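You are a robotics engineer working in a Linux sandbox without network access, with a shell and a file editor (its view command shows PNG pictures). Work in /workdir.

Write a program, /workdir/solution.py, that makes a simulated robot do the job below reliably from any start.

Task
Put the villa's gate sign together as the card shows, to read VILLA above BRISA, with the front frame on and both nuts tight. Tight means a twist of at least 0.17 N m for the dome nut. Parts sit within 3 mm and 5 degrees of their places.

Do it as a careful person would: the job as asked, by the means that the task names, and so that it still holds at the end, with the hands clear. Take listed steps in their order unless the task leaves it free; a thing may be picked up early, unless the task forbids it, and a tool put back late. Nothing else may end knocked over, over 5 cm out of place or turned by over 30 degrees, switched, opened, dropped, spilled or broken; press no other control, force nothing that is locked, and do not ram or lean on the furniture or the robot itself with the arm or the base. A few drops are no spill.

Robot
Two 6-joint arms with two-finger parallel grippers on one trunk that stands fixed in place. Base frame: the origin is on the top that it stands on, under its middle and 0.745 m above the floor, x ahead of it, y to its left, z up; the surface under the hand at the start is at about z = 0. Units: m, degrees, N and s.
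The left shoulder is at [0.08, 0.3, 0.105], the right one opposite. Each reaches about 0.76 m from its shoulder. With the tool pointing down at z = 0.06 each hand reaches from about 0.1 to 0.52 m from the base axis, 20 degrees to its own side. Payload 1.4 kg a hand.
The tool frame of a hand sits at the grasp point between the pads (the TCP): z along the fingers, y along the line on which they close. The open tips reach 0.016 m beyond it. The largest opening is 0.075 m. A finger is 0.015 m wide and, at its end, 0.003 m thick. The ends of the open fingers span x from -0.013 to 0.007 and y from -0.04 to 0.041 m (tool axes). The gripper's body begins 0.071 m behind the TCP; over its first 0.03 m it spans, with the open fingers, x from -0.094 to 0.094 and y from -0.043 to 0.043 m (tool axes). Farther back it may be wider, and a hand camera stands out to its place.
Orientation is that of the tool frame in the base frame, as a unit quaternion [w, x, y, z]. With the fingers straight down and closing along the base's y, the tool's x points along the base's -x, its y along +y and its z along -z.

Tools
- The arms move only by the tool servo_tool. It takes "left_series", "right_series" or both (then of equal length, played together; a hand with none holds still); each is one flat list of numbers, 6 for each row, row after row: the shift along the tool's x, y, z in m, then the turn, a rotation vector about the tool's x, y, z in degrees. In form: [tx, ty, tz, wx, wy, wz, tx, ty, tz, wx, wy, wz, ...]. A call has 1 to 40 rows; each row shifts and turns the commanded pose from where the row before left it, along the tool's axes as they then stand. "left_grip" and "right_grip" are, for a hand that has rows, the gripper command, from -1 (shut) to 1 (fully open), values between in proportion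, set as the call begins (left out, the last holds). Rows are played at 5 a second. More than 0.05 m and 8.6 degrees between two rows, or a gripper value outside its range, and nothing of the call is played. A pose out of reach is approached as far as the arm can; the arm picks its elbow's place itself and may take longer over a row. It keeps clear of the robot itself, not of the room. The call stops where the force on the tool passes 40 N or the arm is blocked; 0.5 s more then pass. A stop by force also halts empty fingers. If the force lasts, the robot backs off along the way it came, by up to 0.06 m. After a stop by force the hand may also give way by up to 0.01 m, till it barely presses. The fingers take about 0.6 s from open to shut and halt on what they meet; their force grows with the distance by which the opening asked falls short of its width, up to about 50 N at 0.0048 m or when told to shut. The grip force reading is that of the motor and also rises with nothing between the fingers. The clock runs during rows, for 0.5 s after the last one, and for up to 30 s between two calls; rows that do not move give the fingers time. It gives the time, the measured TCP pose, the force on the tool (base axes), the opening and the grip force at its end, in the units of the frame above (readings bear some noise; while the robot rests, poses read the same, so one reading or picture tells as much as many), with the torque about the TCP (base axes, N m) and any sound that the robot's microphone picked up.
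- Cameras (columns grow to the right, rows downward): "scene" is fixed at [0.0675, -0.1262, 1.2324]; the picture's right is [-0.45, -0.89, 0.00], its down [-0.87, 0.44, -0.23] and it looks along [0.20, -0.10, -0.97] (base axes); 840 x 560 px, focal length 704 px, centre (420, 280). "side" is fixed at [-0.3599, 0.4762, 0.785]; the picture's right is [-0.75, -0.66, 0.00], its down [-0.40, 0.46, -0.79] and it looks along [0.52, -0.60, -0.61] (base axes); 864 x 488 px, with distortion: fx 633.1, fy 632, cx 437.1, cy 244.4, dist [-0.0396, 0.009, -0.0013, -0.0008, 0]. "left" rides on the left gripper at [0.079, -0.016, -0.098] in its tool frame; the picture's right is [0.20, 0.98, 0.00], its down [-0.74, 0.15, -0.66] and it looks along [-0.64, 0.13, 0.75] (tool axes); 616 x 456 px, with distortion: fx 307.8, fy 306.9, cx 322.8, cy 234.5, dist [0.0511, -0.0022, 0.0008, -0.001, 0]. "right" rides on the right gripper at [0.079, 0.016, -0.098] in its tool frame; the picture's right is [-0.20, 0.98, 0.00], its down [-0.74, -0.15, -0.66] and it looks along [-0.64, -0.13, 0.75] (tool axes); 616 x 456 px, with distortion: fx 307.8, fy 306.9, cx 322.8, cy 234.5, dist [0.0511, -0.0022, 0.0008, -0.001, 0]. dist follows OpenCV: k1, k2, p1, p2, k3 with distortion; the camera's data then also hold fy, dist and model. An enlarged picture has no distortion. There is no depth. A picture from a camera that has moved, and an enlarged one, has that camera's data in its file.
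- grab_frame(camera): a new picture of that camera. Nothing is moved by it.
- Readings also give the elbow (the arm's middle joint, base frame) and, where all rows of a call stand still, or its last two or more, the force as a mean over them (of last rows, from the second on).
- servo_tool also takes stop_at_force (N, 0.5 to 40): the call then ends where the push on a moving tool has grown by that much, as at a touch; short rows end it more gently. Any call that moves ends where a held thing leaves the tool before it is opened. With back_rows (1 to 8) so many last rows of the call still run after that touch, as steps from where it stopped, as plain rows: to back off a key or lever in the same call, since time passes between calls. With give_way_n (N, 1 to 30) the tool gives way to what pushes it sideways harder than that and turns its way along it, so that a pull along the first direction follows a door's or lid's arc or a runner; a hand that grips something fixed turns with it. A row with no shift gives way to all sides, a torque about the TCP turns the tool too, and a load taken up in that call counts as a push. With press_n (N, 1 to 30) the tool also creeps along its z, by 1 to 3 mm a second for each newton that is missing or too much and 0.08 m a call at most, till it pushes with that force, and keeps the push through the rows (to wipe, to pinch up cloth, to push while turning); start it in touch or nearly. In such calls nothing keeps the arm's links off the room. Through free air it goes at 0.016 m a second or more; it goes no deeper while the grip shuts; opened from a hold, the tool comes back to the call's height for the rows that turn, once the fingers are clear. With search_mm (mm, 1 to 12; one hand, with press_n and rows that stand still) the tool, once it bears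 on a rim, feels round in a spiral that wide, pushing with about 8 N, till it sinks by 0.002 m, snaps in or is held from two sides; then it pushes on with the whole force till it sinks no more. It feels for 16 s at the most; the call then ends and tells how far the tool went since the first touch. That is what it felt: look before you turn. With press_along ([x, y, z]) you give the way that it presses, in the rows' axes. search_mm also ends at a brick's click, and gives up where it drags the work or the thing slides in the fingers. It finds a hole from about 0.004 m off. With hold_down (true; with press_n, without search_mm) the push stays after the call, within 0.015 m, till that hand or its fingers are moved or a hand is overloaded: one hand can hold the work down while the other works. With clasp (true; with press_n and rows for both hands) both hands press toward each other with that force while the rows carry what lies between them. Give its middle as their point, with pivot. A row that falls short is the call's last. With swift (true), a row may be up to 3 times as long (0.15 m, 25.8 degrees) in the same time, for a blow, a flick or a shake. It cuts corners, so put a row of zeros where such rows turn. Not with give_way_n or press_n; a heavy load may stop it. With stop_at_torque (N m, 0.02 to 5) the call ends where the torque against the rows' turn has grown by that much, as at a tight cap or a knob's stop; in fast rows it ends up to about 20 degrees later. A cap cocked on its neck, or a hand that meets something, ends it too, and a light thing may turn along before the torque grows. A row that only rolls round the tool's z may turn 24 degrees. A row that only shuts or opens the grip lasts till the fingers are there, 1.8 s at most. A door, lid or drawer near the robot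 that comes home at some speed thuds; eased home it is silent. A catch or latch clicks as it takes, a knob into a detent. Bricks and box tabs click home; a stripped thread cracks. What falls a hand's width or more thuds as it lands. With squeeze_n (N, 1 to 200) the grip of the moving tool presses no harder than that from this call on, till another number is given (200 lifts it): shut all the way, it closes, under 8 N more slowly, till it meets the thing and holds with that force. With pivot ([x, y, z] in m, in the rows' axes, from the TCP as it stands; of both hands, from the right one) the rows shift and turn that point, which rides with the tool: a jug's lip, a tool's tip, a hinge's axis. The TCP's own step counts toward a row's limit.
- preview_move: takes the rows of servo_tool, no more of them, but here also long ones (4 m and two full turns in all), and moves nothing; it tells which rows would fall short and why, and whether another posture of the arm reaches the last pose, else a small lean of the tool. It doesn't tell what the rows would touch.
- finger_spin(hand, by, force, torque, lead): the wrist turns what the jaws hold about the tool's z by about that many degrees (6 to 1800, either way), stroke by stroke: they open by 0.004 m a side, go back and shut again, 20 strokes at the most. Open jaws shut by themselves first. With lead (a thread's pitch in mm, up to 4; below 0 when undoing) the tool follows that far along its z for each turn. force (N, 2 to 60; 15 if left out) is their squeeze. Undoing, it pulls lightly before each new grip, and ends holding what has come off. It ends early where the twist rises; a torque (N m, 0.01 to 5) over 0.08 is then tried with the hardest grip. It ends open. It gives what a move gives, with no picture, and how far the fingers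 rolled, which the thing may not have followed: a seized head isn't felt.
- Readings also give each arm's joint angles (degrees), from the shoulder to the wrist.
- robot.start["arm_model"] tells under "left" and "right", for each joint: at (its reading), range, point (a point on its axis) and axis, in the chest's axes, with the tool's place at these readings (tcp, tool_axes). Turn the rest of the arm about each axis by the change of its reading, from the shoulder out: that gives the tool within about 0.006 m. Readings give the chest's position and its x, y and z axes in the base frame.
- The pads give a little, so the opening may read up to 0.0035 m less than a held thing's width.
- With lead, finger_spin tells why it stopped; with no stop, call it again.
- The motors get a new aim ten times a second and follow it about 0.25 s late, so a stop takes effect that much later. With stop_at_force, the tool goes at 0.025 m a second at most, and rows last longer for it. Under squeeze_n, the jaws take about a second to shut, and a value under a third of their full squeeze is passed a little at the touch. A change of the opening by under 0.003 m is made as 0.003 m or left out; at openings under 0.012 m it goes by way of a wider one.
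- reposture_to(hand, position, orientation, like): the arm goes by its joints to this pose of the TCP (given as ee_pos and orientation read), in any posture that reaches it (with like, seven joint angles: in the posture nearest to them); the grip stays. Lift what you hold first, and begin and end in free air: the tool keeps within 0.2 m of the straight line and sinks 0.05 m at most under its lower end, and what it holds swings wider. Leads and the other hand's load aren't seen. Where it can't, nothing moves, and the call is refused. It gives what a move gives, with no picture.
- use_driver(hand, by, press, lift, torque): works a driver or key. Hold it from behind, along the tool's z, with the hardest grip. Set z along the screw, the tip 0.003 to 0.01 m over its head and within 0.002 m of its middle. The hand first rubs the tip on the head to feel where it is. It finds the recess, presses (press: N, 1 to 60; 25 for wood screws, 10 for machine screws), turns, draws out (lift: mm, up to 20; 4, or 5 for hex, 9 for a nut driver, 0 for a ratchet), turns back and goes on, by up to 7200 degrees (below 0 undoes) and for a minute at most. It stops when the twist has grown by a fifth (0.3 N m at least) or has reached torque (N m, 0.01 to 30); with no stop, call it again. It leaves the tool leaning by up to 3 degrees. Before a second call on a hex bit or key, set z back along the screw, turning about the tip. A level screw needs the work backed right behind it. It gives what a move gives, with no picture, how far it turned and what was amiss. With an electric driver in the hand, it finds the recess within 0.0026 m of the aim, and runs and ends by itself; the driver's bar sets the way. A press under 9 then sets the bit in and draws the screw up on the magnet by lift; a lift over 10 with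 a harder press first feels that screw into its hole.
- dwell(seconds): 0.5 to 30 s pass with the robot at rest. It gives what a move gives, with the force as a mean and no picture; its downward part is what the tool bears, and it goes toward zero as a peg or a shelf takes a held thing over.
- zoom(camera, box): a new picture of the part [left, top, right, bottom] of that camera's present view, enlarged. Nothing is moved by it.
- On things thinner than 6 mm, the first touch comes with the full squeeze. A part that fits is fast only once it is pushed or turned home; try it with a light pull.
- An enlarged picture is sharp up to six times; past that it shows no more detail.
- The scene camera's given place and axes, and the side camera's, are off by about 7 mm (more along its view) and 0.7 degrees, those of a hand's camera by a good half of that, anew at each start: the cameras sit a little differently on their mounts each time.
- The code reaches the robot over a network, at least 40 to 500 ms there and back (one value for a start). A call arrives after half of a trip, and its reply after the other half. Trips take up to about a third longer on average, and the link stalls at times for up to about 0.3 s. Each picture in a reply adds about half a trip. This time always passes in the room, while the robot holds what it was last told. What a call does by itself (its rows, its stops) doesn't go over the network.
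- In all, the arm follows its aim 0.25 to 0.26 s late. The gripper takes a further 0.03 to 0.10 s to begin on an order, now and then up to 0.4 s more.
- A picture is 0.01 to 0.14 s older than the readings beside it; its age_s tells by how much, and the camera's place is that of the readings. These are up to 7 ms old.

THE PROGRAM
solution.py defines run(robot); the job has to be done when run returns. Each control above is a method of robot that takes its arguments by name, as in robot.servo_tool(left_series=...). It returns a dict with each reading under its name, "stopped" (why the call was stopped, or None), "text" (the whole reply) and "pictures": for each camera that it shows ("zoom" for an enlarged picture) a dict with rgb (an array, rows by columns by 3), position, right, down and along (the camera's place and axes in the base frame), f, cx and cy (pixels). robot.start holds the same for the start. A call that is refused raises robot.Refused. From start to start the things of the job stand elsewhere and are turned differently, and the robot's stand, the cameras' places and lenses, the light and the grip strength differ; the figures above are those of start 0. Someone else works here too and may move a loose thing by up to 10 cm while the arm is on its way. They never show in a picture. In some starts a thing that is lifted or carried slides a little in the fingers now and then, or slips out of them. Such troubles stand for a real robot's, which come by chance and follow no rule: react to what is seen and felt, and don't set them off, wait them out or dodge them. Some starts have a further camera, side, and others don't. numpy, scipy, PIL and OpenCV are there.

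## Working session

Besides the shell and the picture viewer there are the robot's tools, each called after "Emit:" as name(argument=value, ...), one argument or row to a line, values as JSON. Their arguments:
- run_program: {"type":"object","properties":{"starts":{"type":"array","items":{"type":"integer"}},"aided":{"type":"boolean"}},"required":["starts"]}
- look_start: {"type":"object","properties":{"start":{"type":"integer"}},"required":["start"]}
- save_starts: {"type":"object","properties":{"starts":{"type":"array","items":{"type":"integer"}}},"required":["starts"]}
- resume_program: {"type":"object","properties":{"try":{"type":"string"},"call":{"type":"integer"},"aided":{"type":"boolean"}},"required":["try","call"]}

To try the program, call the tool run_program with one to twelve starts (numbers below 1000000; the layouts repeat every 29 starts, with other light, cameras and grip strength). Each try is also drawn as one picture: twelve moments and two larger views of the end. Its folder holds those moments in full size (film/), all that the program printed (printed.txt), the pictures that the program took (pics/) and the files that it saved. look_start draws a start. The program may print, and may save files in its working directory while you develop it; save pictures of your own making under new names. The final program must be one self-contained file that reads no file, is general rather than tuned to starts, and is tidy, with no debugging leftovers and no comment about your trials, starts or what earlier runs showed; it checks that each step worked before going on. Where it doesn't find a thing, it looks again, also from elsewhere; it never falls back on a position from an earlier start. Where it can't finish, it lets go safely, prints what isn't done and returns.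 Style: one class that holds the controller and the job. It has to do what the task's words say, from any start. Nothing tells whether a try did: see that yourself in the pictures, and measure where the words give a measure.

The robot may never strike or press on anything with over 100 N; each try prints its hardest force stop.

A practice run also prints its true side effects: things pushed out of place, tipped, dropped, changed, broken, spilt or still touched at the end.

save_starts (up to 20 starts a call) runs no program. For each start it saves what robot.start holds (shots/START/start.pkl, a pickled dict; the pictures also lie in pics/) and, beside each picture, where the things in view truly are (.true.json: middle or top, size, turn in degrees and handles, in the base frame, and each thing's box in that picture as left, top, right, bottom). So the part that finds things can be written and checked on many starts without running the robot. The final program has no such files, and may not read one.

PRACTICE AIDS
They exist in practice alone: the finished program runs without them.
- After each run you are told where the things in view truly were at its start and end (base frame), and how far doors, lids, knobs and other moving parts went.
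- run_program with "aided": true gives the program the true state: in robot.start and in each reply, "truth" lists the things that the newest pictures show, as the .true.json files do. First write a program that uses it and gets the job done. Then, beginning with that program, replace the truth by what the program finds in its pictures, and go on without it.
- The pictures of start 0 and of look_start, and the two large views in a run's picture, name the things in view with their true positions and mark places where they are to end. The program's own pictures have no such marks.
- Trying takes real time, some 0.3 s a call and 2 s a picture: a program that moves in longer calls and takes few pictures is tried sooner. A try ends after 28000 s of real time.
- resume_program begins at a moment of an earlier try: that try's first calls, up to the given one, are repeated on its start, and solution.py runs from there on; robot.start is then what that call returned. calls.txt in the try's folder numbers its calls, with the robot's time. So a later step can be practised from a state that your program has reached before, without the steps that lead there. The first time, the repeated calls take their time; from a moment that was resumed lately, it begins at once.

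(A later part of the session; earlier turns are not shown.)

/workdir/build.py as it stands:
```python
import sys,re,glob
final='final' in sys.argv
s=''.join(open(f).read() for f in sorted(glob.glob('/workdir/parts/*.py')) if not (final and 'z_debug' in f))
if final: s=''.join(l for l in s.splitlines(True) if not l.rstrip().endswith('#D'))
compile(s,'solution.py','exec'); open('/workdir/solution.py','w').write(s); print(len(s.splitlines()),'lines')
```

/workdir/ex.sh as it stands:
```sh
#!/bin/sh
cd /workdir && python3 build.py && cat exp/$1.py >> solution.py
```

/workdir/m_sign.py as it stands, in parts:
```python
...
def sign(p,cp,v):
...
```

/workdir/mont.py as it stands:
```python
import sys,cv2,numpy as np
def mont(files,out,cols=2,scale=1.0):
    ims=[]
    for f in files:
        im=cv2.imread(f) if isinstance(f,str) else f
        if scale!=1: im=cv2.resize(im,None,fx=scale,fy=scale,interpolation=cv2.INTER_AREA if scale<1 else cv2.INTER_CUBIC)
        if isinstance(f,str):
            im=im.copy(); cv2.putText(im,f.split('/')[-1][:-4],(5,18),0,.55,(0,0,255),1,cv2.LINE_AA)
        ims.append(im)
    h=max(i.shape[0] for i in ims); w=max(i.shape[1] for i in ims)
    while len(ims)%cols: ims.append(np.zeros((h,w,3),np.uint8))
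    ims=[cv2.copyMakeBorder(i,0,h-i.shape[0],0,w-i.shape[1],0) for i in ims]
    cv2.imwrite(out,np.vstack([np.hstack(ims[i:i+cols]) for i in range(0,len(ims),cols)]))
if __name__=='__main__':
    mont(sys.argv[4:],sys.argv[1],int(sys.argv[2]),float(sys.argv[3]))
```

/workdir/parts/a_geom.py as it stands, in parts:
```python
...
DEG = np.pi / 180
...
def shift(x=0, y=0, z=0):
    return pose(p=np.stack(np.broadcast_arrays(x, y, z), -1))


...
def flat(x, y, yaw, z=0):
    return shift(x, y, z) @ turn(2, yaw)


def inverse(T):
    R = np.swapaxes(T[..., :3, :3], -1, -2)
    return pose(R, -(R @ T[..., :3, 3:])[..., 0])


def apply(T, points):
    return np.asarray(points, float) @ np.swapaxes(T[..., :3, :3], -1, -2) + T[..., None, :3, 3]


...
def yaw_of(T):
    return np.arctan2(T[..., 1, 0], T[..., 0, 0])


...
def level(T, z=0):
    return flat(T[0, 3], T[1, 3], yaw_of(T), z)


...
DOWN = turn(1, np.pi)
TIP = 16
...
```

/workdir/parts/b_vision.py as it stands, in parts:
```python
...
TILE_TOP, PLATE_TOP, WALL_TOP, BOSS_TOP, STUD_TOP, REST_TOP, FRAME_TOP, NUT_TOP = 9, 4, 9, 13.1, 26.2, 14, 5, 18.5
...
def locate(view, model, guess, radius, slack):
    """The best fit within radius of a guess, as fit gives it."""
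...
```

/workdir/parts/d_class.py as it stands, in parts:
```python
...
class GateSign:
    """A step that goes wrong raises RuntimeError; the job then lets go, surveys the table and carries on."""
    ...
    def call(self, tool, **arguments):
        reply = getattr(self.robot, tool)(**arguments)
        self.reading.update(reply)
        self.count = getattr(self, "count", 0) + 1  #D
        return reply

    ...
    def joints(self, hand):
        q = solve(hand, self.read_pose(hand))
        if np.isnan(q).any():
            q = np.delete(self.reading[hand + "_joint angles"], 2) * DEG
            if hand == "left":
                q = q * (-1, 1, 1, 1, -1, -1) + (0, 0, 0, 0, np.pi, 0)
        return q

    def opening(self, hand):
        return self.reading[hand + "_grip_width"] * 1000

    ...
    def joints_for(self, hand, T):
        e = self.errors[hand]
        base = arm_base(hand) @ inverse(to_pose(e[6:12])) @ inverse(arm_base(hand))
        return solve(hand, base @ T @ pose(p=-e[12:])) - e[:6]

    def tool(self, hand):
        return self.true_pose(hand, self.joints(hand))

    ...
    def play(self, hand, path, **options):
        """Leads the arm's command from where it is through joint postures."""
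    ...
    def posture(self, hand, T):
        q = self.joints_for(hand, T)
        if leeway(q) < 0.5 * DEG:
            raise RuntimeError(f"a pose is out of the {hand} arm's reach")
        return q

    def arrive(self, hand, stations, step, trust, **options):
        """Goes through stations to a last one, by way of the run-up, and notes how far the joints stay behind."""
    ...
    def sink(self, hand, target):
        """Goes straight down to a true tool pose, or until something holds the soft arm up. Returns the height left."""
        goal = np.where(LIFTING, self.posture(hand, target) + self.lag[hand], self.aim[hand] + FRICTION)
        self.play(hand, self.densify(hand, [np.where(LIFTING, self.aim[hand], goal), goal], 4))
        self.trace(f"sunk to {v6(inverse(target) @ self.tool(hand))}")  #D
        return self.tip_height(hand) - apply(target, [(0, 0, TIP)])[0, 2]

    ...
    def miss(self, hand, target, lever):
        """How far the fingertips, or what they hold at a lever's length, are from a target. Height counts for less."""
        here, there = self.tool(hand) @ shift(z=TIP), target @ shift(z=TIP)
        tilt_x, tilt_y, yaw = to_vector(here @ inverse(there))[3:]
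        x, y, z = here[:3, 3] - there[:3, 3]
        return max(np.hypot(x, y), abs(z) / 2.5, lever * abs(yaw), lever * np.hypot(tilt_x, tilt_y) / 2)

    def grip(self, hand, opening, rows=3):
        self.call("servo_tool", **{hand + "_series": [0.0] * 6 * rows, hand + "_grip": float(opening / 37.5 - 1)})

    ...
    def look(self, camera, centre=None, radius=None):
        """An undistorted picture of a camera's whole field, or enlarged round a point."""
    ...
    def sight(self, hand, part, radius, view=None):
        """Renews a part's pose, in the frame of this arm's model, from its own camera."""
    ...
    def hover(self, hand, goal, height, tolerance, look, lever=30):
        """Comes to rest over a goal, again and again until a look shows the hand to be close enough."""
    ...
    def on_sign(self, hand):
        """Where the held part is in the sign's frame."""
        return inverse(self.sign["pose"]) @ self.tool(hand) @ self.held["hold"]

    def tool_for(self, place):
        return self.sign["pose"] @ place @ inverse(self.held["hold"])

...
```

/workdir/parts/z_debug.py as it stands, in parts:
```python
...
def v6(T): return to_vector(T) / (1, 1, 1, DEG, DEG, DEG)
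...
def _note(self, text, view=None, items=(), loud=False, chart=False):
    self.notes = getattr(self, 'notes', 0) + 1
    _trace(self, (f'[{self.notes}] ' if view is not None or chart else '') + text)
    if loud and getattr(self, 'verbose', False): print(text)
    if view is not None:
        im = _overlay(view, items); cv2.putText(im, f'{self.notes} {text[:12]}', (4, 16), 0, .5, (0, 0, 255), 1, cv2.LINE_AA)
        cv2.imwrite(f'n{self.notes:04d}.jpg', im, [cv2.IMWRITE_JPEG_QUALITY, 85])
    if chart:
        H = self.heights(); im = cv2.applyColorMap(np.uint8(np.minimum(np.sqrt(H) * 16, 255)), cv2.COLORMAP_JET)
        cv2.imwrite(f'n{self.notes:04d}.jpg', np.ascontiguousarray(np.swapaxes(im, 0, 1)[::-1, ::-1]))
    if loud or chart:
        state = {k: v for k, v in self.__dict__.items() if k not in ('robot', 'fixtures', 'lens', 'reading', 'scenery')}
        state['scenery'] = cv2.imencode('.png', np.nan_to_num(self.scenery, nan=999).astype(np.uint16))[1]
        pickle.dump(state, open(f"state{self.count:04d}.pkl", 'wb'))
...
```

Emit:
resume_program(
  try="013_start0",
  call=284,
)

```text
start 0: the program ran to its end; ended at 558 s after 45 calls; force stops 0; side effects: sign nut is still touched; picture: runs/014_start0/film.png
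truly, at the start (base frame, m): letter tile middle [0.096, -0.519, 0.005], turned -89.0 degrees; letter tile middle [0.446, 0.086, 0.005], turned -62.0 degrees; letter tile middle [0.12, -0.642, 0.005], turned -82.0 degrees; letter tile middle [0.318, 0.033, 0.005], turned -40.0 degrees; letter tile middle [0.184, -0.385, 0.005], turned -114.0 degrees; letter tile middle [0.182, -0.077, 0.005], turned 146.0 degrees; letter tile middle [0.482, -0.333, 0.005], turned -128.0 degrees; letter tile middle [0.33, -0.512, 0.005], turned 163.0 degrees; letter tile middle [0.086, 0.0, 0.005], turned 173.0 degrees; letter tile middle [0.45, -0.004, 0.005], turned 9.0 degrees; front frame middle [0.514, -0.538, 0.017], turned -94.0 degrees; dome nut middle [0.49, -0.136, 0.009], turned 3.0 degrees; dome nut middle [0.539, -0.016, 0.009], turned -134.0 degrees; clay flower pot middle [0.435, 0.25, 0.043], turned -90.0 degrees; sign back middle [0.334, -0.25, 0.013], turned -90.0 degrees; frame rest middle [0.514, -0.538, 0.007], turned -94.0 degrees
truly, at the end (base frame, m): letter tile middle [0.353, -0.191, 0.009], turned -90.0 degrees; letter tile middle [0.287, -0.249, 0.009], turned -90.0 degrees; letter tile middle [0.354, -0.281, 0.009], turned -90.0 degrees; letter tile middle [0.354, -0.251, 0.009], turned -90.0 degrees; letter tile middle [0.353, -0.311, 0.009], turned -90.0 degrees; letter tile middle [0.287, -0.189, 0.009], turned -90.0 degrees; letter tile middle [0.286, -0.219, 0.009], turned -90.0 degrees; letter tile middle [0.354, -0.221, 0.009], turned -90.0 degrees; letter tile middle [0.286, -0.279, 0.009], turned -90.0 degrees; letter tile middle [0.286, -0.31, 0.009], turned -90.0 degrees; front frame middle [0.321, -0.25, 0.016], turned -90.0 degrees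; dome nut middle [0.32, -0.349, 0.041], turned -42.0 degrees; dome nut middle [0.539, -0.016, 0.009], turned -134.0 degrees; sign back middle [0.335, -0.25, 0.013], turned -90.0 degrees; frame rest middle [0.514, -0.538, 0.007], turned -94.0 degrees; sign card middle [0.689, -0.192, 0.133], turned -88.0 degrees
```

```bash
cd /workdir && cat runs/014_start0/trace.txt | grep -v -E "seen|travel|^[0-9]+ [0-9]+s lag" | cut -c1-150; ls runs/014_start0/n*.jpg | tr '\n' ' '
```

```text
285 488s == frame None at [ 524. -548.  -95.] right cost 12.4 grasp 10.7 5.0 to [ 329. -257.  -90.]
287 495s [259] sight frame moved [-1.13 -2.6   0.98  0.11 -0.43  0.21] 0.66 168
289 498s [260] sight frame moved [-0.02  0.4  -0.26  0.01 -0.13 -0.12] 0.76 176
289 498s hover 15: miss 1.00 [-0.75 -0.64 -1.7   0.31  0.18  0.07]
290 501s sunk to [-1.02 -1.19 -1.95  0.14  0.02  0.07]
291 501s [261] sight frame moved [-0.48  0.39  0.03  0.03  0.03  0.06] 0.78 168
293 503s [262] grip moved it [-0.5   0.09  0.13 -0.15 -0.06  0.15] 0.77; planned [ 0.63  0.11 -0.11  0.14 -0.08  0.12]
293 503s gripped 10.6 force 49.9
295 506s [264] hold frame changed [ 0.54 -0.11 -2.37 -1.61 -0.08  0.22] 0.90 182
297 512s [265] hold frame changed [-0.   -0.06 -0.02 -0.15 -0.09  0.02] 0.86 174
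297 512s [266] sight sign moved [ 0.16  1.17  0.97 -0.09 -0.5  -0.07] 0.88 176
299 514s [267] hold frame changed [-0.01  0.02 -0.07 -0.03 -0.01 -0.01] 0.82 167
299 514s [268] sight sign moved [-0.09  0.23  0.13 -0.13 -0.02 -0.2 ] 0.88 173
299 514s hover 30: miss 0.57 [ 0.55  0.14 -0.02 -0.17 -0.09  0.04]
301 516s [269] hold frame changed [-0.06  0.12 -0.41  0.07  0.21  0.01] 0.66 135
301 516s [270] sight sign moved [ 0.22 -0.05 -0.27 -0.02 -0.02  0.06] 0.87 161
301 516s hover 17: miss 1.02 [ 0.59  0.86  1.36 -0.33 -0.08  0.02]
303 518s [271] hold frame changed [-0.03  0.03  0.   -0.05  0.03  0.04] 0.75 152
303 518s [272] sight sign moved [-0.08 -0.02 -0.05  0.06 -0.06  0.02] 0.88 172
303 518s hover 17: miss 1.35 [ 0.49 -1.29 -1.05 -0.03 -0.24  0.  ]
305 521s [273] hold frame changed [ 0.01 -0.01 -0.   -0.03 -0.03 -0.05] 0.65 132
305 521s [274] sight sign moved [-0.04  0.38 -0.07  0.04  0.06  0.01] 0.87 173
305 521s hover 17: miss 0.93 [-0.41 -0.83  0.25 -0.05  0.25  0.15]
306 524s sunk to [-0.94 -0.1   0.3   0.11  0.24  0.07]
307 524s [275] hold frame changed [-0.06  0.18 -0.08 -0.1   0.06 -0.01] 0.57 115
307 524s [276] sight sign moved [-0.93 -0.36 -0.29  0.17  0.1   0.11] 0.87 171
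307 524s frame at -0.3: [ 0.06  0.73  0.03 -0.16 -0.28 -0.19]
309 529s == nut None at [ 500. -143.    0.] right cost 2.2 grasp 25.5 0.0 to 1
311 533s [279] sight nut moved [-1.12 -0.09  0.57  0.    0.   -0.  ] 0.76 52
313 536s [280] sight nut moved [ 0.23  0.45  0.   -0.   -0.   -0.  ] 0.75 51
313 536s hover 15: miss 1.28 [ 1.25  0.28  0.63 -0.12 -0.11  0.08]
315 538s [281] sight nut moved [-0.08  0.04 -0.16  0.   -0.    0.  ] 0.76 52
315 538s hover 15: miss 1.08 [ 1.04  0.31  0.72  0.1  -0.19  0.07]
316 541s sunk to [ 0.75 -0.62  0.14  0.09 -0.19 -0.03]
317 541s [282] sight nut moved [-0.21  0.69  0.1   0.   -0.    0.  ] 0.76 52
319 543s [283] grip moved it [-0.53  1.02 -0.01 -0.24  0.47 -0.01] 0.83; planned [-1.16  1.09  0.58 -0.19  0.4  -0.03]
319 543s gripped 23.8 force 49.9
321 546s [285] hold nut changed [-1.3   1.31  0.17  0.    0.   -0.  ] 0.81 34
323 551s [286] hold nut changed [-0.35  0.18 -0.3  -0.    0.    0.  ] 0.82 33
323 551s [287] sight sign moved [ 0.89  0.36 -0.67 -0.38 -0.36 -0.03] 0.88 149
325 553s [288] hold nut changed [ 0.12 -0.06 -0.   -0.   -0.   -0.  ] 0.59 24
325 553s [289] sight sign moved [-0.18  0.14 -0.37 -0.05 -0.11 -0.11] 0.89 118
325 553s hover 16: miss 1.00 [ 0.19 -0.97 -0.37  0.11 -0.04  0.01]
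327 556s [290] hold nut changed [ 0.36 -0.25  0.    0.    0.   -0.  ] 0.85 35
327 556s [291] sight sign moved [-0.12 -0.15  0.04 -0.03 -0.1   0.15] 0.89 110
327 556s hover 4: miss 0.69 [ 0.39 -0.57  0.2   0.14 -0.14  0.07]
329 558s [292] hold nut changed [ 0.1   0.05 -0.02 -0.   -0.    0.  ] 0.76 31
329 558s [293] sight sign moved [ 0.01  0.25 -0.14  0.09 -0.02 -0.07] 0.91 116
329 558s hover 4: miss 0.24 [-0.18  0.02 -0.6   0.13 -0.08  0.09]
329 558s nut ready
runs/014_start0/n0259.jpg runs/014_start0/n0260.jpg runs/014_start0/n0261.jpg runs/014_start0/n0262.jpg runs/014_start0/n0264.jpg runs/014_start0/n0265.jpg runs/014_start0/n0266.jpg runs/014_start0/n0267.jpg runs/014_start0/n0268.jpg runs/014_start0/n0269.jpg runs/014_start0/n0270.jpg runs/014_start0/n0271.jpg runs/014_start0/n0272.jpg runs/014_start0/n0273.jpg runs/014_start0/n0274.jpg runs/014_start0/n0275.jpg runs/014_start0/n0276.jpg runs/014_start0/n0279.jpg runs/014_start0/n0280.jpg runs/014_start0/n0281.jpg runs/014_start0/n0282.jpg runs/014_start0/n0283.jpg runs/014_start0/n0285.jpg runs/014_start0/n0286.jpg runs/014_start0/n0287.jpg runs/014_start0/n0288.jpg runs/014_start0/n0289.jpg runs/014_start0/n0290.jpg runs/014_start0/n0291.jpg runs/014_start0/n0292.jpg runs/014_start0/n0293.jpg 
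```

```bash
cd /workdir && python3 mont.py view/a.png 3 0.72 runs/014_start0/n0{275,279,282,283,285,286,288,292,293}.jpg
```

```text
(no output)
```

View /workdir/view/a.png

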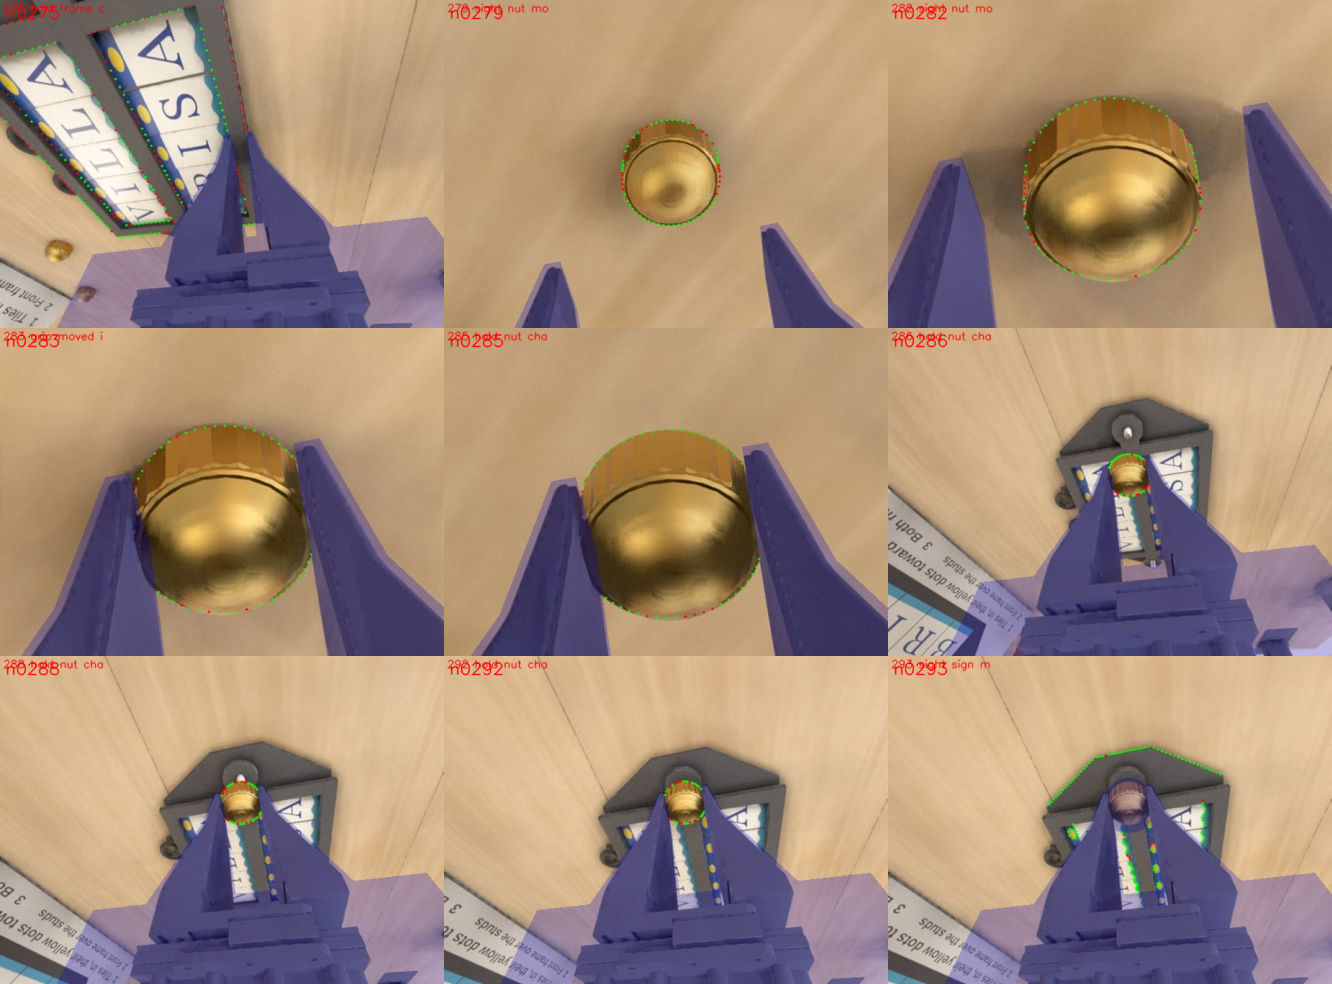

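```bash
cd /workdir && cat > exp/x4.py <<'EOF'

def run(robot):
    g = GateSign(robot); hand = 'right'
    place = level(g.on_sign(hand), STUD_TOP); place[:2, 3] = 100, 0
    g.held = [p for p in g.loose if p['kind'] == 'nut' and 'hold' in p][0]
    def show(tag, r=None):
        view = g.look(hand); g.sight(hand, g.sign, 4, view)
        T, share, n = locate(view, nut_edges, g.sign['pose'] @ shift(100, 0, g.on_sign(hand)[2, 3]), 3, (.5, .5, 3, .01, .01, .01))
        print(tag, 'by hand', v6(g.on_sign(hand)), 'seen', v6(inverse(g.sign['pose']) @ T)[:3], round(share, 2), g.reading['right_force'], g.reading['right_wrist_torque'], np.round(g.joints(hand) / DEG), g.reading['clock'])
        if r: print({k: v for k, v in r.items() if not k.startswith(('left', 'right_', 'chest', 'text', 'pictures', 'truth'))})
    print(g.sink(hand, g.tool_for(shift(z=-4) @ place))); show('sunk')
    for by in (90, 360, 1800, 1800):
        r = g.call('finger_spin', hand=hand, by=by, force=15, torque=0.3, lead=1); show(f'spin {by}', r)
EOF
./ex.sh x4;  echo "/workdir/runs/014_start0 329" > resume.txt; tail -2 runs/014_start0/calls.txt
```

```text
1300 lines
328 557.9 s servo_tool
329 558.0 s zoom
```

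Emit:
resume_program(
  try="014_start0",
  call=329,
)

```text
start 0: the program ran to its end; ended at 652 s after 11 calls; force stops 0; side effects: sign frame is still touched; picture: runs/015_start0/film.png
truly, at the start (base frame, m): letter tile middle [0.096, -0.519, 0.005], turned -89.0 degrees; letter tile middle [0.446, 0.086, 0.005], turned -62.0 degrees; letter tile middle [0.12, -0.642, 0.005], turned -82.0 degrees; letter tile middle [0.318, 0.033, 0.005], turned -40.0 degrees; letter tile middle [0.184, -0.385, 0.005], turned -114.0 degrees; letter tile middle [0.182, -0.077, 0.005], turned 146.0 degrees; letter tile middle [0.482, -0.333, 0.005], turned -128.0 degrees; letter tile middle [0.33, -0.512, 0.005], turned 163.0 degrees; letter tile middle [0.086, 0.0, 0.005], turned 173.0 degrees; letter tile middle [0.45, -0.004, 0.005], turned 9.0 degrees; front frame middle [0.514, -0.538, 0.017], turned -94.0 degrees; dome nut middle [0.49, -0.136, 0.009], turned 3.0 degrees; dome nut middle [0.539, -0.016, 0.009], turned -134.0 degrees; clay flower pot middle [0.435, 0.25, 0.043], turned -90.0 degrees; sign back middle [0.334, -0.25, 0.013], turned -90.0 degrees; frame rest middle [0.514, -0.538, 0.007], turned -94.0 degrees
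truly, at the end (base frame, m): letter tile middle [0.379, -0.196, 0.009], turned -101.0 degrees; letter tile middle [0.303, -0.241, 0.009], turned -100.0 degrees; letter tile middle [0.363, -0.284, 0.009], turned -100.0 degrees; letter tile middle [0.369, -0.255, 0.009], turned -100.0 degrees; letter tile middle [0.357, -0.314, 0.009], turned -100.0 degrees; letter tile middle [0.314, -0.182, 0.009], turned -100.0 degrees; letter tile middle [0.308, -0.211, 0.009], turned -100.0 degrees; letter tile middle [0.374, -0.225, 0.009], turned -100.0 degrees; letter tile middle [0.297, -0.27, 0.009], turned -100.0 degrees; letter tile middle [0.292, -0.301, 0.009], turned -101.0 degrees; front frame middle [0.337, -0.247, 0.016], turned -100.0 degrees; dome nut middle [0.318, -0.346, 0.032], turned -167.0 degrees; dome nut middle [0.539, -0.016, 0.009], turned -134.0 degrees; sign back middle [0.35, -0.25, 0.013], turned -100.0 degrees; frame rest middle [0.514, -0.538, 0.007], turned -94.0 degrees; sign card middle [0.689, -0.192, 0.133], turned -88.0 degrees
1.1526003227163741
sunk by hand [100.39   0.21  23.2    0.21   0.03  44.96] seen [100.22   0.26  22.58] 0.68 [-0.2, 0.6, 3.4] [0.1, -0.05, -0.01] [ -1.   4. 121.  58.  92. -91.] 561.1
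spin 90 by hand [101.01   0.74  22.88   0.43  -0.61 -44.27] seen [100.62   0.52  22.69] 0.68 [-1.2, 0.0, 1.3] [-0.03, 0.03, -0.03] [ -8.  13. 110.  59.  92.  -9.] 568.5
{'stopped': None, 'clock': 568.5, 'fingers rolled': 90.0, 'strokes': 2}
spin 360 by hand [126.17 -15.13  14.67   0.41  -5.59 -43.6 ] seen [100.53   1.94  19.02] 0.46 [-1.5, -3.0, 3.3] [0.06, -0.01, 0.0] [ -9.  13. 113.  58.  97. -12.] 621.5
{'stopped': None, 'clock': 621.5, 'fingers rolled': 360.0, 'strokes': 4}
spin 1800 by hand [106.17 -14.8   14.64   0.66  -3.54 -45.83] seen [100.75   1.99  18.94] 0.54 [0.0, 0.4, 0.0] [-0.04, 0.0, 0.02] [ -8.  11. 114.  58.  95.  -2.] 638.1
{'stopped': 'the twist at the wrist rose to the torque asked for', 'clock': 638.1, 'fingers rolled': 4.0, 'strokes': 2}
spin 1800 by hand [106.55 -15.66  15.57   1.13  -5.64 -49.64] seen [100.29   1.66  19.78] 0.52 [-0.1, -0.8, 0.3] [0.01, -0.04, 0.03] [ -8.  11. 114.  59.  97.   7.] 652.1
{'stopped': 'the twist at the wrist rose to the torque asked for', 'clock': 652.1, 'fingers rolled': 5.0, 'strokes': 2}
```

View /workdir/runs/015_start0/film.png

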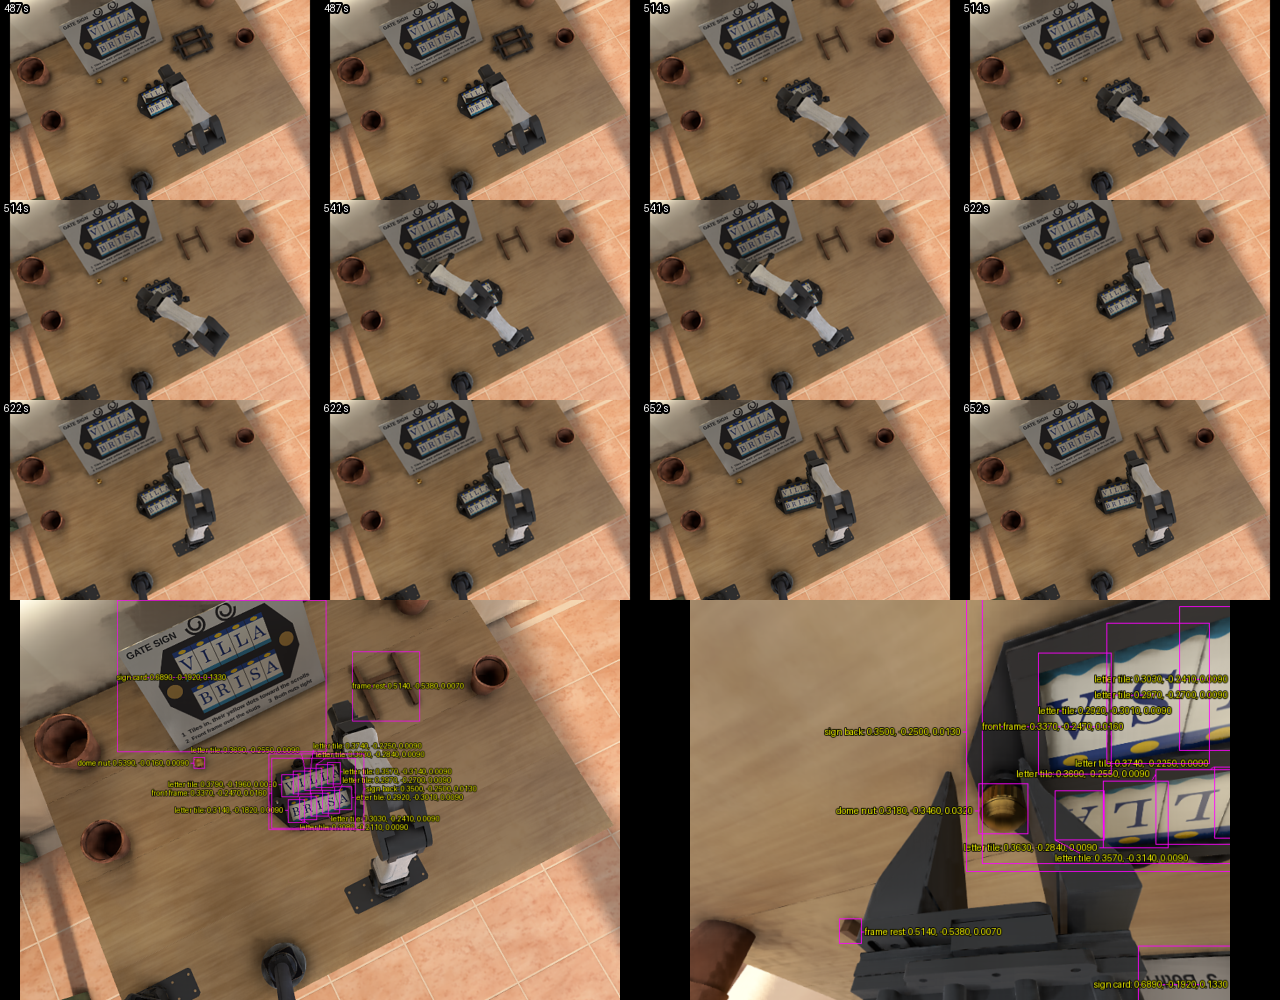

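```bash
cd /workdir && cat runs/015_start0/trace.txt | cut -c1-150; python3 mont.py view/a.png 3 0.7 runs/015_start0/n0*.jpg; cat runs/015_start0/calls.txt | tail -12
```

```text
331 561s sunk to [-0.63 -0.54 -1.16  0.13  0.08 -0.32]
332 561s [295] sight sign moved [-0.91 -0.13 -0.16 -0.05 -0.18  0.27] 0.90 123
334 568s [296] sight sign moved [ 1.38  0.23  0.39  0.25  0.65 -0.32] 0.85 170
336 622s [297] sight sign moved [-6.25  1.85  0.33  0.24  0.29  1.1 ] 0.83 124
338 638s [298] sight sign moved [ 0.87  7.2   0.12 -0.1  -0.06 -5.67] 0.80 160
340 652s [299] sight sign moved [ 0.82  6.69 -0.09  0.    0.11 -5.34] 0.81 151
329 558.0 s zoom
330 559.0 s servo_tool
331 561.1 s servo_tool
332 561.3 s zoom
333 568.5 s finger_spin
334 568.6 s zoom
335 621.5 s finger_spin
336 621.7 s zoom
337 638.1 s finger_spin
338 638.3 s zoom
339 652.1 s finger_spin
340 652.2 s zoom
```

View /workdir/view/a.png

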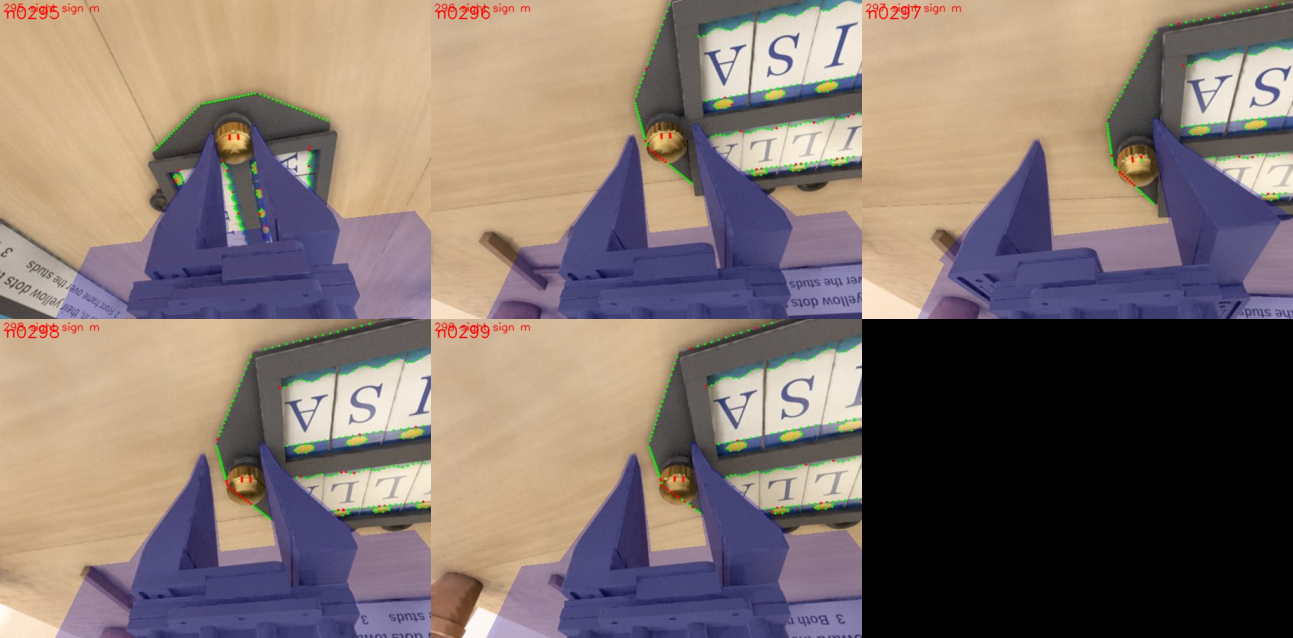

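```bash
cd /workdir
cat > exp/x5.py <<'EOF'

def run(robot):
    g = GateSign(robot); hand = 'right'
    place = level(g.on_sign(hand), STUD_TOP); place[:2, 3] = 100, 0
    g.held = [p for p in g.loose if p['kind'] == 'nut' and 'hold' in p][0]
    z = [23]
    def show(tag):
        view = g.look(hand); g.sight(hand, g.sign, 4, view)
        view = g.look(hand, apply(g.sign['pose'], [(100, 0, 28)])[0], 24)
        T, share, n = locate(view, nut_edges, g.sign['pose'] @ shift(100, 0, z[0]), 3, (.3, .3, 3, .01, .01, .01))
        g.note('nut', view, [(nut_edges, T)])
        z[0] = (inverse(g.sign['pose']) @ T)[2, 3]
        g.trace(f"## {tag} tool {v6(inverse(g.sign['pose']) @ g.tool(hand) @ shift(z=TIP) @ DOWN)} nut {v6(inverse(g.sign['pose']) @ T)[:3]} {share:.2f} sign {v6(g.sign['pose'])[[0, 1, 5]]} F {g.reading['right_force']} M {g.reading['right_wrist_torque']} J6 {g.joints(hand)[5] / DEG:.0f} w {g.opening(hand):.1f}")
    def twist(total, step, **kw):
        n = int(abs(total) / step + .5); T = g.tool(hand); axis = g.sign['pose'] @ shift(100, 0, 0)
        axis[:2, 3] = T[:2, 3] if g.held is None else (T @ g.held['hold'])[:2, 3]
        a = np.linspace(0, total, n + 1)[1:]
        qs = g.joints_for(hand, axis @ flat(0, 0, -a * DEG, -a / 360) @ inverse(axis) @ T) + g.aim[hand] - g.joints(hand)
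        try: g.play(hand, qs, **kw)
        except RuntimeError as e: g.trace(f'## {e}'); return True
    g.sink(hand, g.tool_for(shift(z=-5.5) @ place)); show('sunk')
    for k in range(14):
        stop = twist(105 - g.joints(hand)[5] / DEG, 7, stop_at_torque=0.15); show(f'turned {k}')
        g.held = None
        if stop: break
        g.grip(hand, 44)
        def goal(yaw): return g.sign['pose'] @ flat(100, 0, yaw, z[0] + 4.5) @ DOWN @ shift(z=-TIP)
        yaws = np.arange(0, 360, 5) * DEG; q = g.joints_for(hand, goal(yaws)); yaw = yaws[np.nanargmin(np.abs(q[:, 5] + 100 * DEG))]
        now = yaw_of(inverse(g.sign['pose']) @ g.tool(hand) @ DOWN)
        back = g.joints_for(hand, shift(z=8) @ goal(now + np.linspace(0, (yaw - now) % (2 * np.pi), 12)))
        g.arrive(hand, list(back[:-1] + g.lag[hand]) + [g.posture(hand, goal(yaw)) + g.lag[hand]], 12, 1)
        g.sight(hand, g.sign, 4)
        if g.miss(hand, goal(yaw), 12) > 1: g.hover(hand, lambda: goal(yaw), 0, 1, lambda: g.sight(hand, g.sign, 4), 12)
        g.call('servo_tool', right_series=[0.] * 36, right_grip=-1, squeeze_n=15)
    g.note('end', loud=True)
EOF
./ex.sh x5
```

```text
1300 lines
```

Emit:
resume_program(
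  try="014_start0",
  call=329,
)

```text
start 0: the program crashed; ended at 795 s after 91 calls; force stops 0; side effects: sign nut is still touched; picture: runs/016_start0/film.png
truly, at the start (base frame, m): letter tile middle [0.096, -0.519, 0.005], turned -89.0 degrees; letter tile middle [0.446, 0.086, 0.005], turned -62.0 degrees; letter tile middle [0.12, -0.642, 0.005], turned -82.0 degrees; letter tile middle [0.318, 0.033, 0.005], turned -40.0 degrees; letter tile middle [0.184, -0.385, 0.005], turned -114.0 degrees; letter tile middle [0.182, -0.077, 0.005], turned 146.0 degrees; letter tile middle [0.482, -0.333, 0.005], turned -128.0 degrees; letter tile middle [0.33, -0.512, 0.005], turned 163.0 degrees; letter tile middle [0.086, 0.0, 0.005], turned 173.0 degrees; letter tile middle [0.45, -0.004, 0.005], turned 9.0 degrees; front frame middle [0.514, -0.538, 0.017], turned -94.0 degrees; dome nut middle [0.49, -0.136, 0.009], turned 3.0 degrees; dome nut middle [0.539, -0.016, 0.009], turned -134.0 degrees; clay flower pot middle [0.435, 0.25, 0.043], turned -90.0 degrees; sign back middle [0.334, -0.25, 0.013], turned -90.0 degrees; frame rest middle [0.514, -0.538, 0.007], turned -94.0 degrees
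truly, at the end (base frame, m): letter tile middle [0.353, -0.191, 0.009], turned -90.0 degrees; letter tile middle [0.287, -0.249, 0.009], turned -90.0 degrees; letter tile middle [0.354, -0.281, 0.008], turned -90.0 degrees; letter tile middle [0.354, -0.251, 0.009], turned -90.0 degrees; letter tile middle [0.353, -0.311, 0.008], turned -90.0 degrees; letter tile middle [0.287, -0.189, 0.009], turned -90.0 degrees; letter tile middle [0.286, -0.219, 0.009], turned -90.0 degrees; letter tile middle [0.354, -0.221, 0.009], turned -90.0 degrees; letter tile middle [0.286, -0.279, 0.008], turned -90.0 degrees; letter tile middle [0.286, -0.31, 0.008], turned -90.0 degrees; front frame middle [0.321, -0.25, 0.016], turned -90.0 degrees; dome nut middle [0.32, -0.35, 0.027], turned -58.0 degrees; dome nut middle [0.539, -0.016, 0.009], turned -134.0 degrees; sign back middle [0.335, -0.25, 0.013], turned -90.0 degrees; frame rest middle [0.514, -0.538, 0.007], turned -94.0 degrees; sign card middle [0.689, -0.192, 0.133], turned -88.0 degrees
Traceback (most recent call last):
  File "solution.py", line 1335, in run
    g.note('end', loud=True)
    ~~~~~~^^^^^^^^^^^^^^^^^^
  File "solution.py", line 1281, in _note
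    pickle.dump(state, open(f"state{self.count:04d}.pkl", 'wb'))
    ~~~~~~~~~~~^^^^^^^^^^^^^^^^^^^^^^^^^^^^^^^^^^^^^^^^^^^^^^^^^
AttributeError: Can't get local object '_resume.<locals>.skip'
```

```bash
cd /workdir && grep -E "##|end" runs/016_start0/trace.txt | cut -c1-230
```

```text
333 561s ## sunk tool [102.05   0.06  26.23   0.04   0.1  179.95] nut [100.58   0.08  23.95] 0.71 sign [ 329.79 -257.05  -90.04] F [-0.2, -0.4, 5.3] M [0.08, -0.08, 0.04] J6 -91 w 23.8
336 568s ## turned 0 tool [ 98.06   0.75  26.01  -0.14  -1.64 -14.77] nut [99.32  0.43 24.22] 0.85 sign [ 330.14 -257.7   -90.62] F [0.0, -1.0, 4.2] M [-0.04, 0.06, 0.0] J6 87 w 23.8
343 589s ## turned 1 tool [ 99.32   0.35  26.64  -1.13  -1.94 -15.52] nut [99.31  0.48 23.7 ] 0.82 sign [ 329.86 -257.95  -90.57] F [1.2, 0.3, 1.7] M [0.01, 0.0, 0.03] J6 88 w 22.9
352 612s ## turned 2 tool [100.82  -0.02  26.12  -0.57  -2.   -14.52] nut [99.26  0.43 23.18] 0.86 sign [ 329.92 -257.69  -90.58] F [-0.1, -1.2, 0.3] M [-0.05, -0.12, 0.02] J6 87 w 24.3
359 633s ## turned 3 tool [ 98.48   0.67  26.45  -0.87  -1.85 -15.59] nut [99.35  0.52 22.54] 0.85 sign [ 330.06 -257.85  -90.66] F [-0.1, -0.2, 0.8] M [-0.02, -0.11, 0.03] J6 88 w 22.9
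368 657s ## turned 4 tool [100.14   0.17  24.7   -0.86  -1.9  -15.  ] nut [99.3   0.46 22.  ] 0.81 sign [ 330.11 -257.58  -90.67] F [1.1, -0.9, -0.2] M [-0.05, -0.07, 0.04] J6 87 w 24.3
377 680s ## turned 5 tool [100.42   0.13  25.77  -0.44  -1.55 -14.76] nut [99.33  0.45 21.4 ] 0.85 sign [ 330.04 -257.35  -90.49] F [0.4, -1.5, 1.6] M [0.05, -0.07, 0.06] J6 87 w 22.9
384 701s ## turned 6 tool [100.58   0.03  23.11  -1.51  -2.34 -15.67] nut [99.44  0.45 20.8 ] 0.81 sign [ 330.01 -257.96  -90.6 ] F [-1.5, 1.0, 0.4] M [-0.06, -0.14, -0.01] J6 88 w 24.4
393 724s ## turned 7 tool [101.49  -0.22  22.19  -0.96  -2.42 -14.72] nut [99.25  0.46 20.37] 0.82 sign [ 330.43 -256.9   -90.55] F [-0.3, -2.0, -0.4] M [-0.01, -0.13, 0.05] J6 87 w 22.8
400 745s ## turned 8 tool [100.13   0.17  22.61  -1.46  -2.36 -15.31] nut [99.39  0.48 19.6 ] 0.82 sign [ 330.14 -257.38  -90.64] F [0.3, -1.4, 1.3] M [0.02, -0.02, 0.02] J6 88 w 24.4
409 768s ## turned 9 tool [101.07  -0.1   21.94  -0.8   -1.99 -14.64] nut [99.3   0.46 19.26] 0.85 sign [ 330.07 -257.45  -90.62] F [-0.8, -1.0, 0.7] M [-0.04, -0.11, 0.02] J6 87 w 22.9
418 794s ## the right arm was stopped: stopped in row 27 (right hand): the torque grew by the amount asked; the commanded pose is now the measured one
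420 794s ## turned 10 tool [102.22   0.53  21.79  -0.88  -1.56   8.47] nut [99.4   0.18 18.72] 0.72 sign [ 329.24 -257.77  -90.32] F [-0.4, 0.9, 0.1] M [-0.07, 0.0, -0.03] J6 64 w 22.6
420 794s end
```

```bash
cd /workdir && sed -i "s/'reading', 'scenery')}/'reading', 'scenery', 'survey')}/" parts/z_debug.py && cat > exp/x6.py <<'EOF'

def run(robot):
    g = GateSign(robot); hand = 'right'; g.held = None; g.aim[hand] = g.joints(hand); log = []
    g.sight(hand, g.sign, 6)
    g.call('servo_tool', right_series=[0.] * 24, right_grip=-1, squeeze_n=200)
    y0 = yaw_of(g.tool(hand) @ DOWN); cmd = 0
    for k, step in enumerate([1.5] * 20 + [-1.5] * 26):
        r = g.call('servo_tool', right_series=[0, 0, 0, 0, 0, step] + [0.] * 6); cmd += step
        if k % 3 == 0: g.sight(hand, g.sign, 4)
        g.trace(f"## cmd {cmd:5.1f} turned {(y0 - yaw_of(g.tool(hand) @ DOWN)) / DEG:5.1f} M {r['right_wrist_torque']} F {r['right_force']} sign {v6(g.sign['pose'])[[0, 1, 5]]} w {g.opening(hand):.1f} {r['right_finger_force']}")
EOF
./ex.sh x6; tail -2 runs/016_start0/calls.txt
```

```text
1300 lines
419 794.1 s zoom
420 794.5 s zoom
```

Emit:
resume_program(
  try="016_start0",
  call=420,
)

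```text
start 0: the program ran to its end; ended at 853 s after 65 calls; force stops 0; side effects: sign nut is still touched; picture: runs/017_start0/film.png
truly, at the start (base frame, m): letter tile middle [0.096, -0.519, 0.005], turned -89.0 degrees; letter tile middle [0.446, 0.086, 0.005], turned -62.0 degrees; letter tile middle [0.12, -0.642, 0.005], turned -82.0 degrees; letter tile middle [0.318, 0.033, 0.005], turned -40.0 degrees; letter tile middle [0.184, -0.385, 0.005], turned -114.0 degrees; letter tile middle [0.182, -0.077, 0.005], turned 146.0 degrees; letter tile middle [0.482, -0.333, 0.005], turned -128.0 degrees; letter tile middle [0.33, -0.512, 0.005], turned 163.0 degrees; letter tile middle [0.086, 0.0, 0.005], turned 173.0 degrees; letter tile middle [0.45, -0.004, 0.005], turned 9.0 degrees; front frame middle [0.514, -0.538, 0.017], turned -94.0 degrees; dome nut middle [0.49, -0.136, 0.009], turned 3.0 degrees; dome nut middle [0.539, -0.016, 0.009], turned -134.0 degrees; clay flower pot middle [0.435, 0.25, 0.043], turned -90.0 degrees; sign back middle [0.334, -0.25, 0.013], turned -90.0 degrees; frame rest middle [0.514, -0.538, 0.007], turned -94.0 degrees
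truly, at the end (base frame, m): letter tile middle [0.354, -0.191, 0.009], turned -90.0 degrees; letter tile middle [0.288, -0.25, 0.009], turned -89.0 degrees; letter tile middle [0.355, -0.281, 0.008], turned -89.0 degrees; letter tile middle [0.355, -0.251, 0.009], turned -89.0 degrees; letter tile middle [0.355, -0.311, 0.008], turned -89.0 degrees; letter tile middle [0.287, -0.19, 0.009], turned -90.0 degrees; letter tile middle [0.287, -0.22, 0.009], turned -90.0 degrees; letter tile middle [0.354, -0.221, 0.009], turned -89.0 degrees; letter tile middle [0.287, -0.28, 0.008], turned -89.0 degrees; letter tile middle [0.288, -0.311, 0.008], turned -90.0 degrees; front frame middle [0.321, -0.251, 0.016], turned -89.0 degrees; dome nut middle [0.322, -0.351, 0.027], turned -56.0 degrees; dome nut middle [0.539, -0.016, 0.009], turned -134.0 degrees; sign back middle [0.336, -0.251, 0.013], turned -90.0 degrees; frame rest middle [0.514, -0.538, 0.007], turned -94.0 degrees; sign card middle [0.689, -0.192, 0.133], turned -88.0 degrees
```

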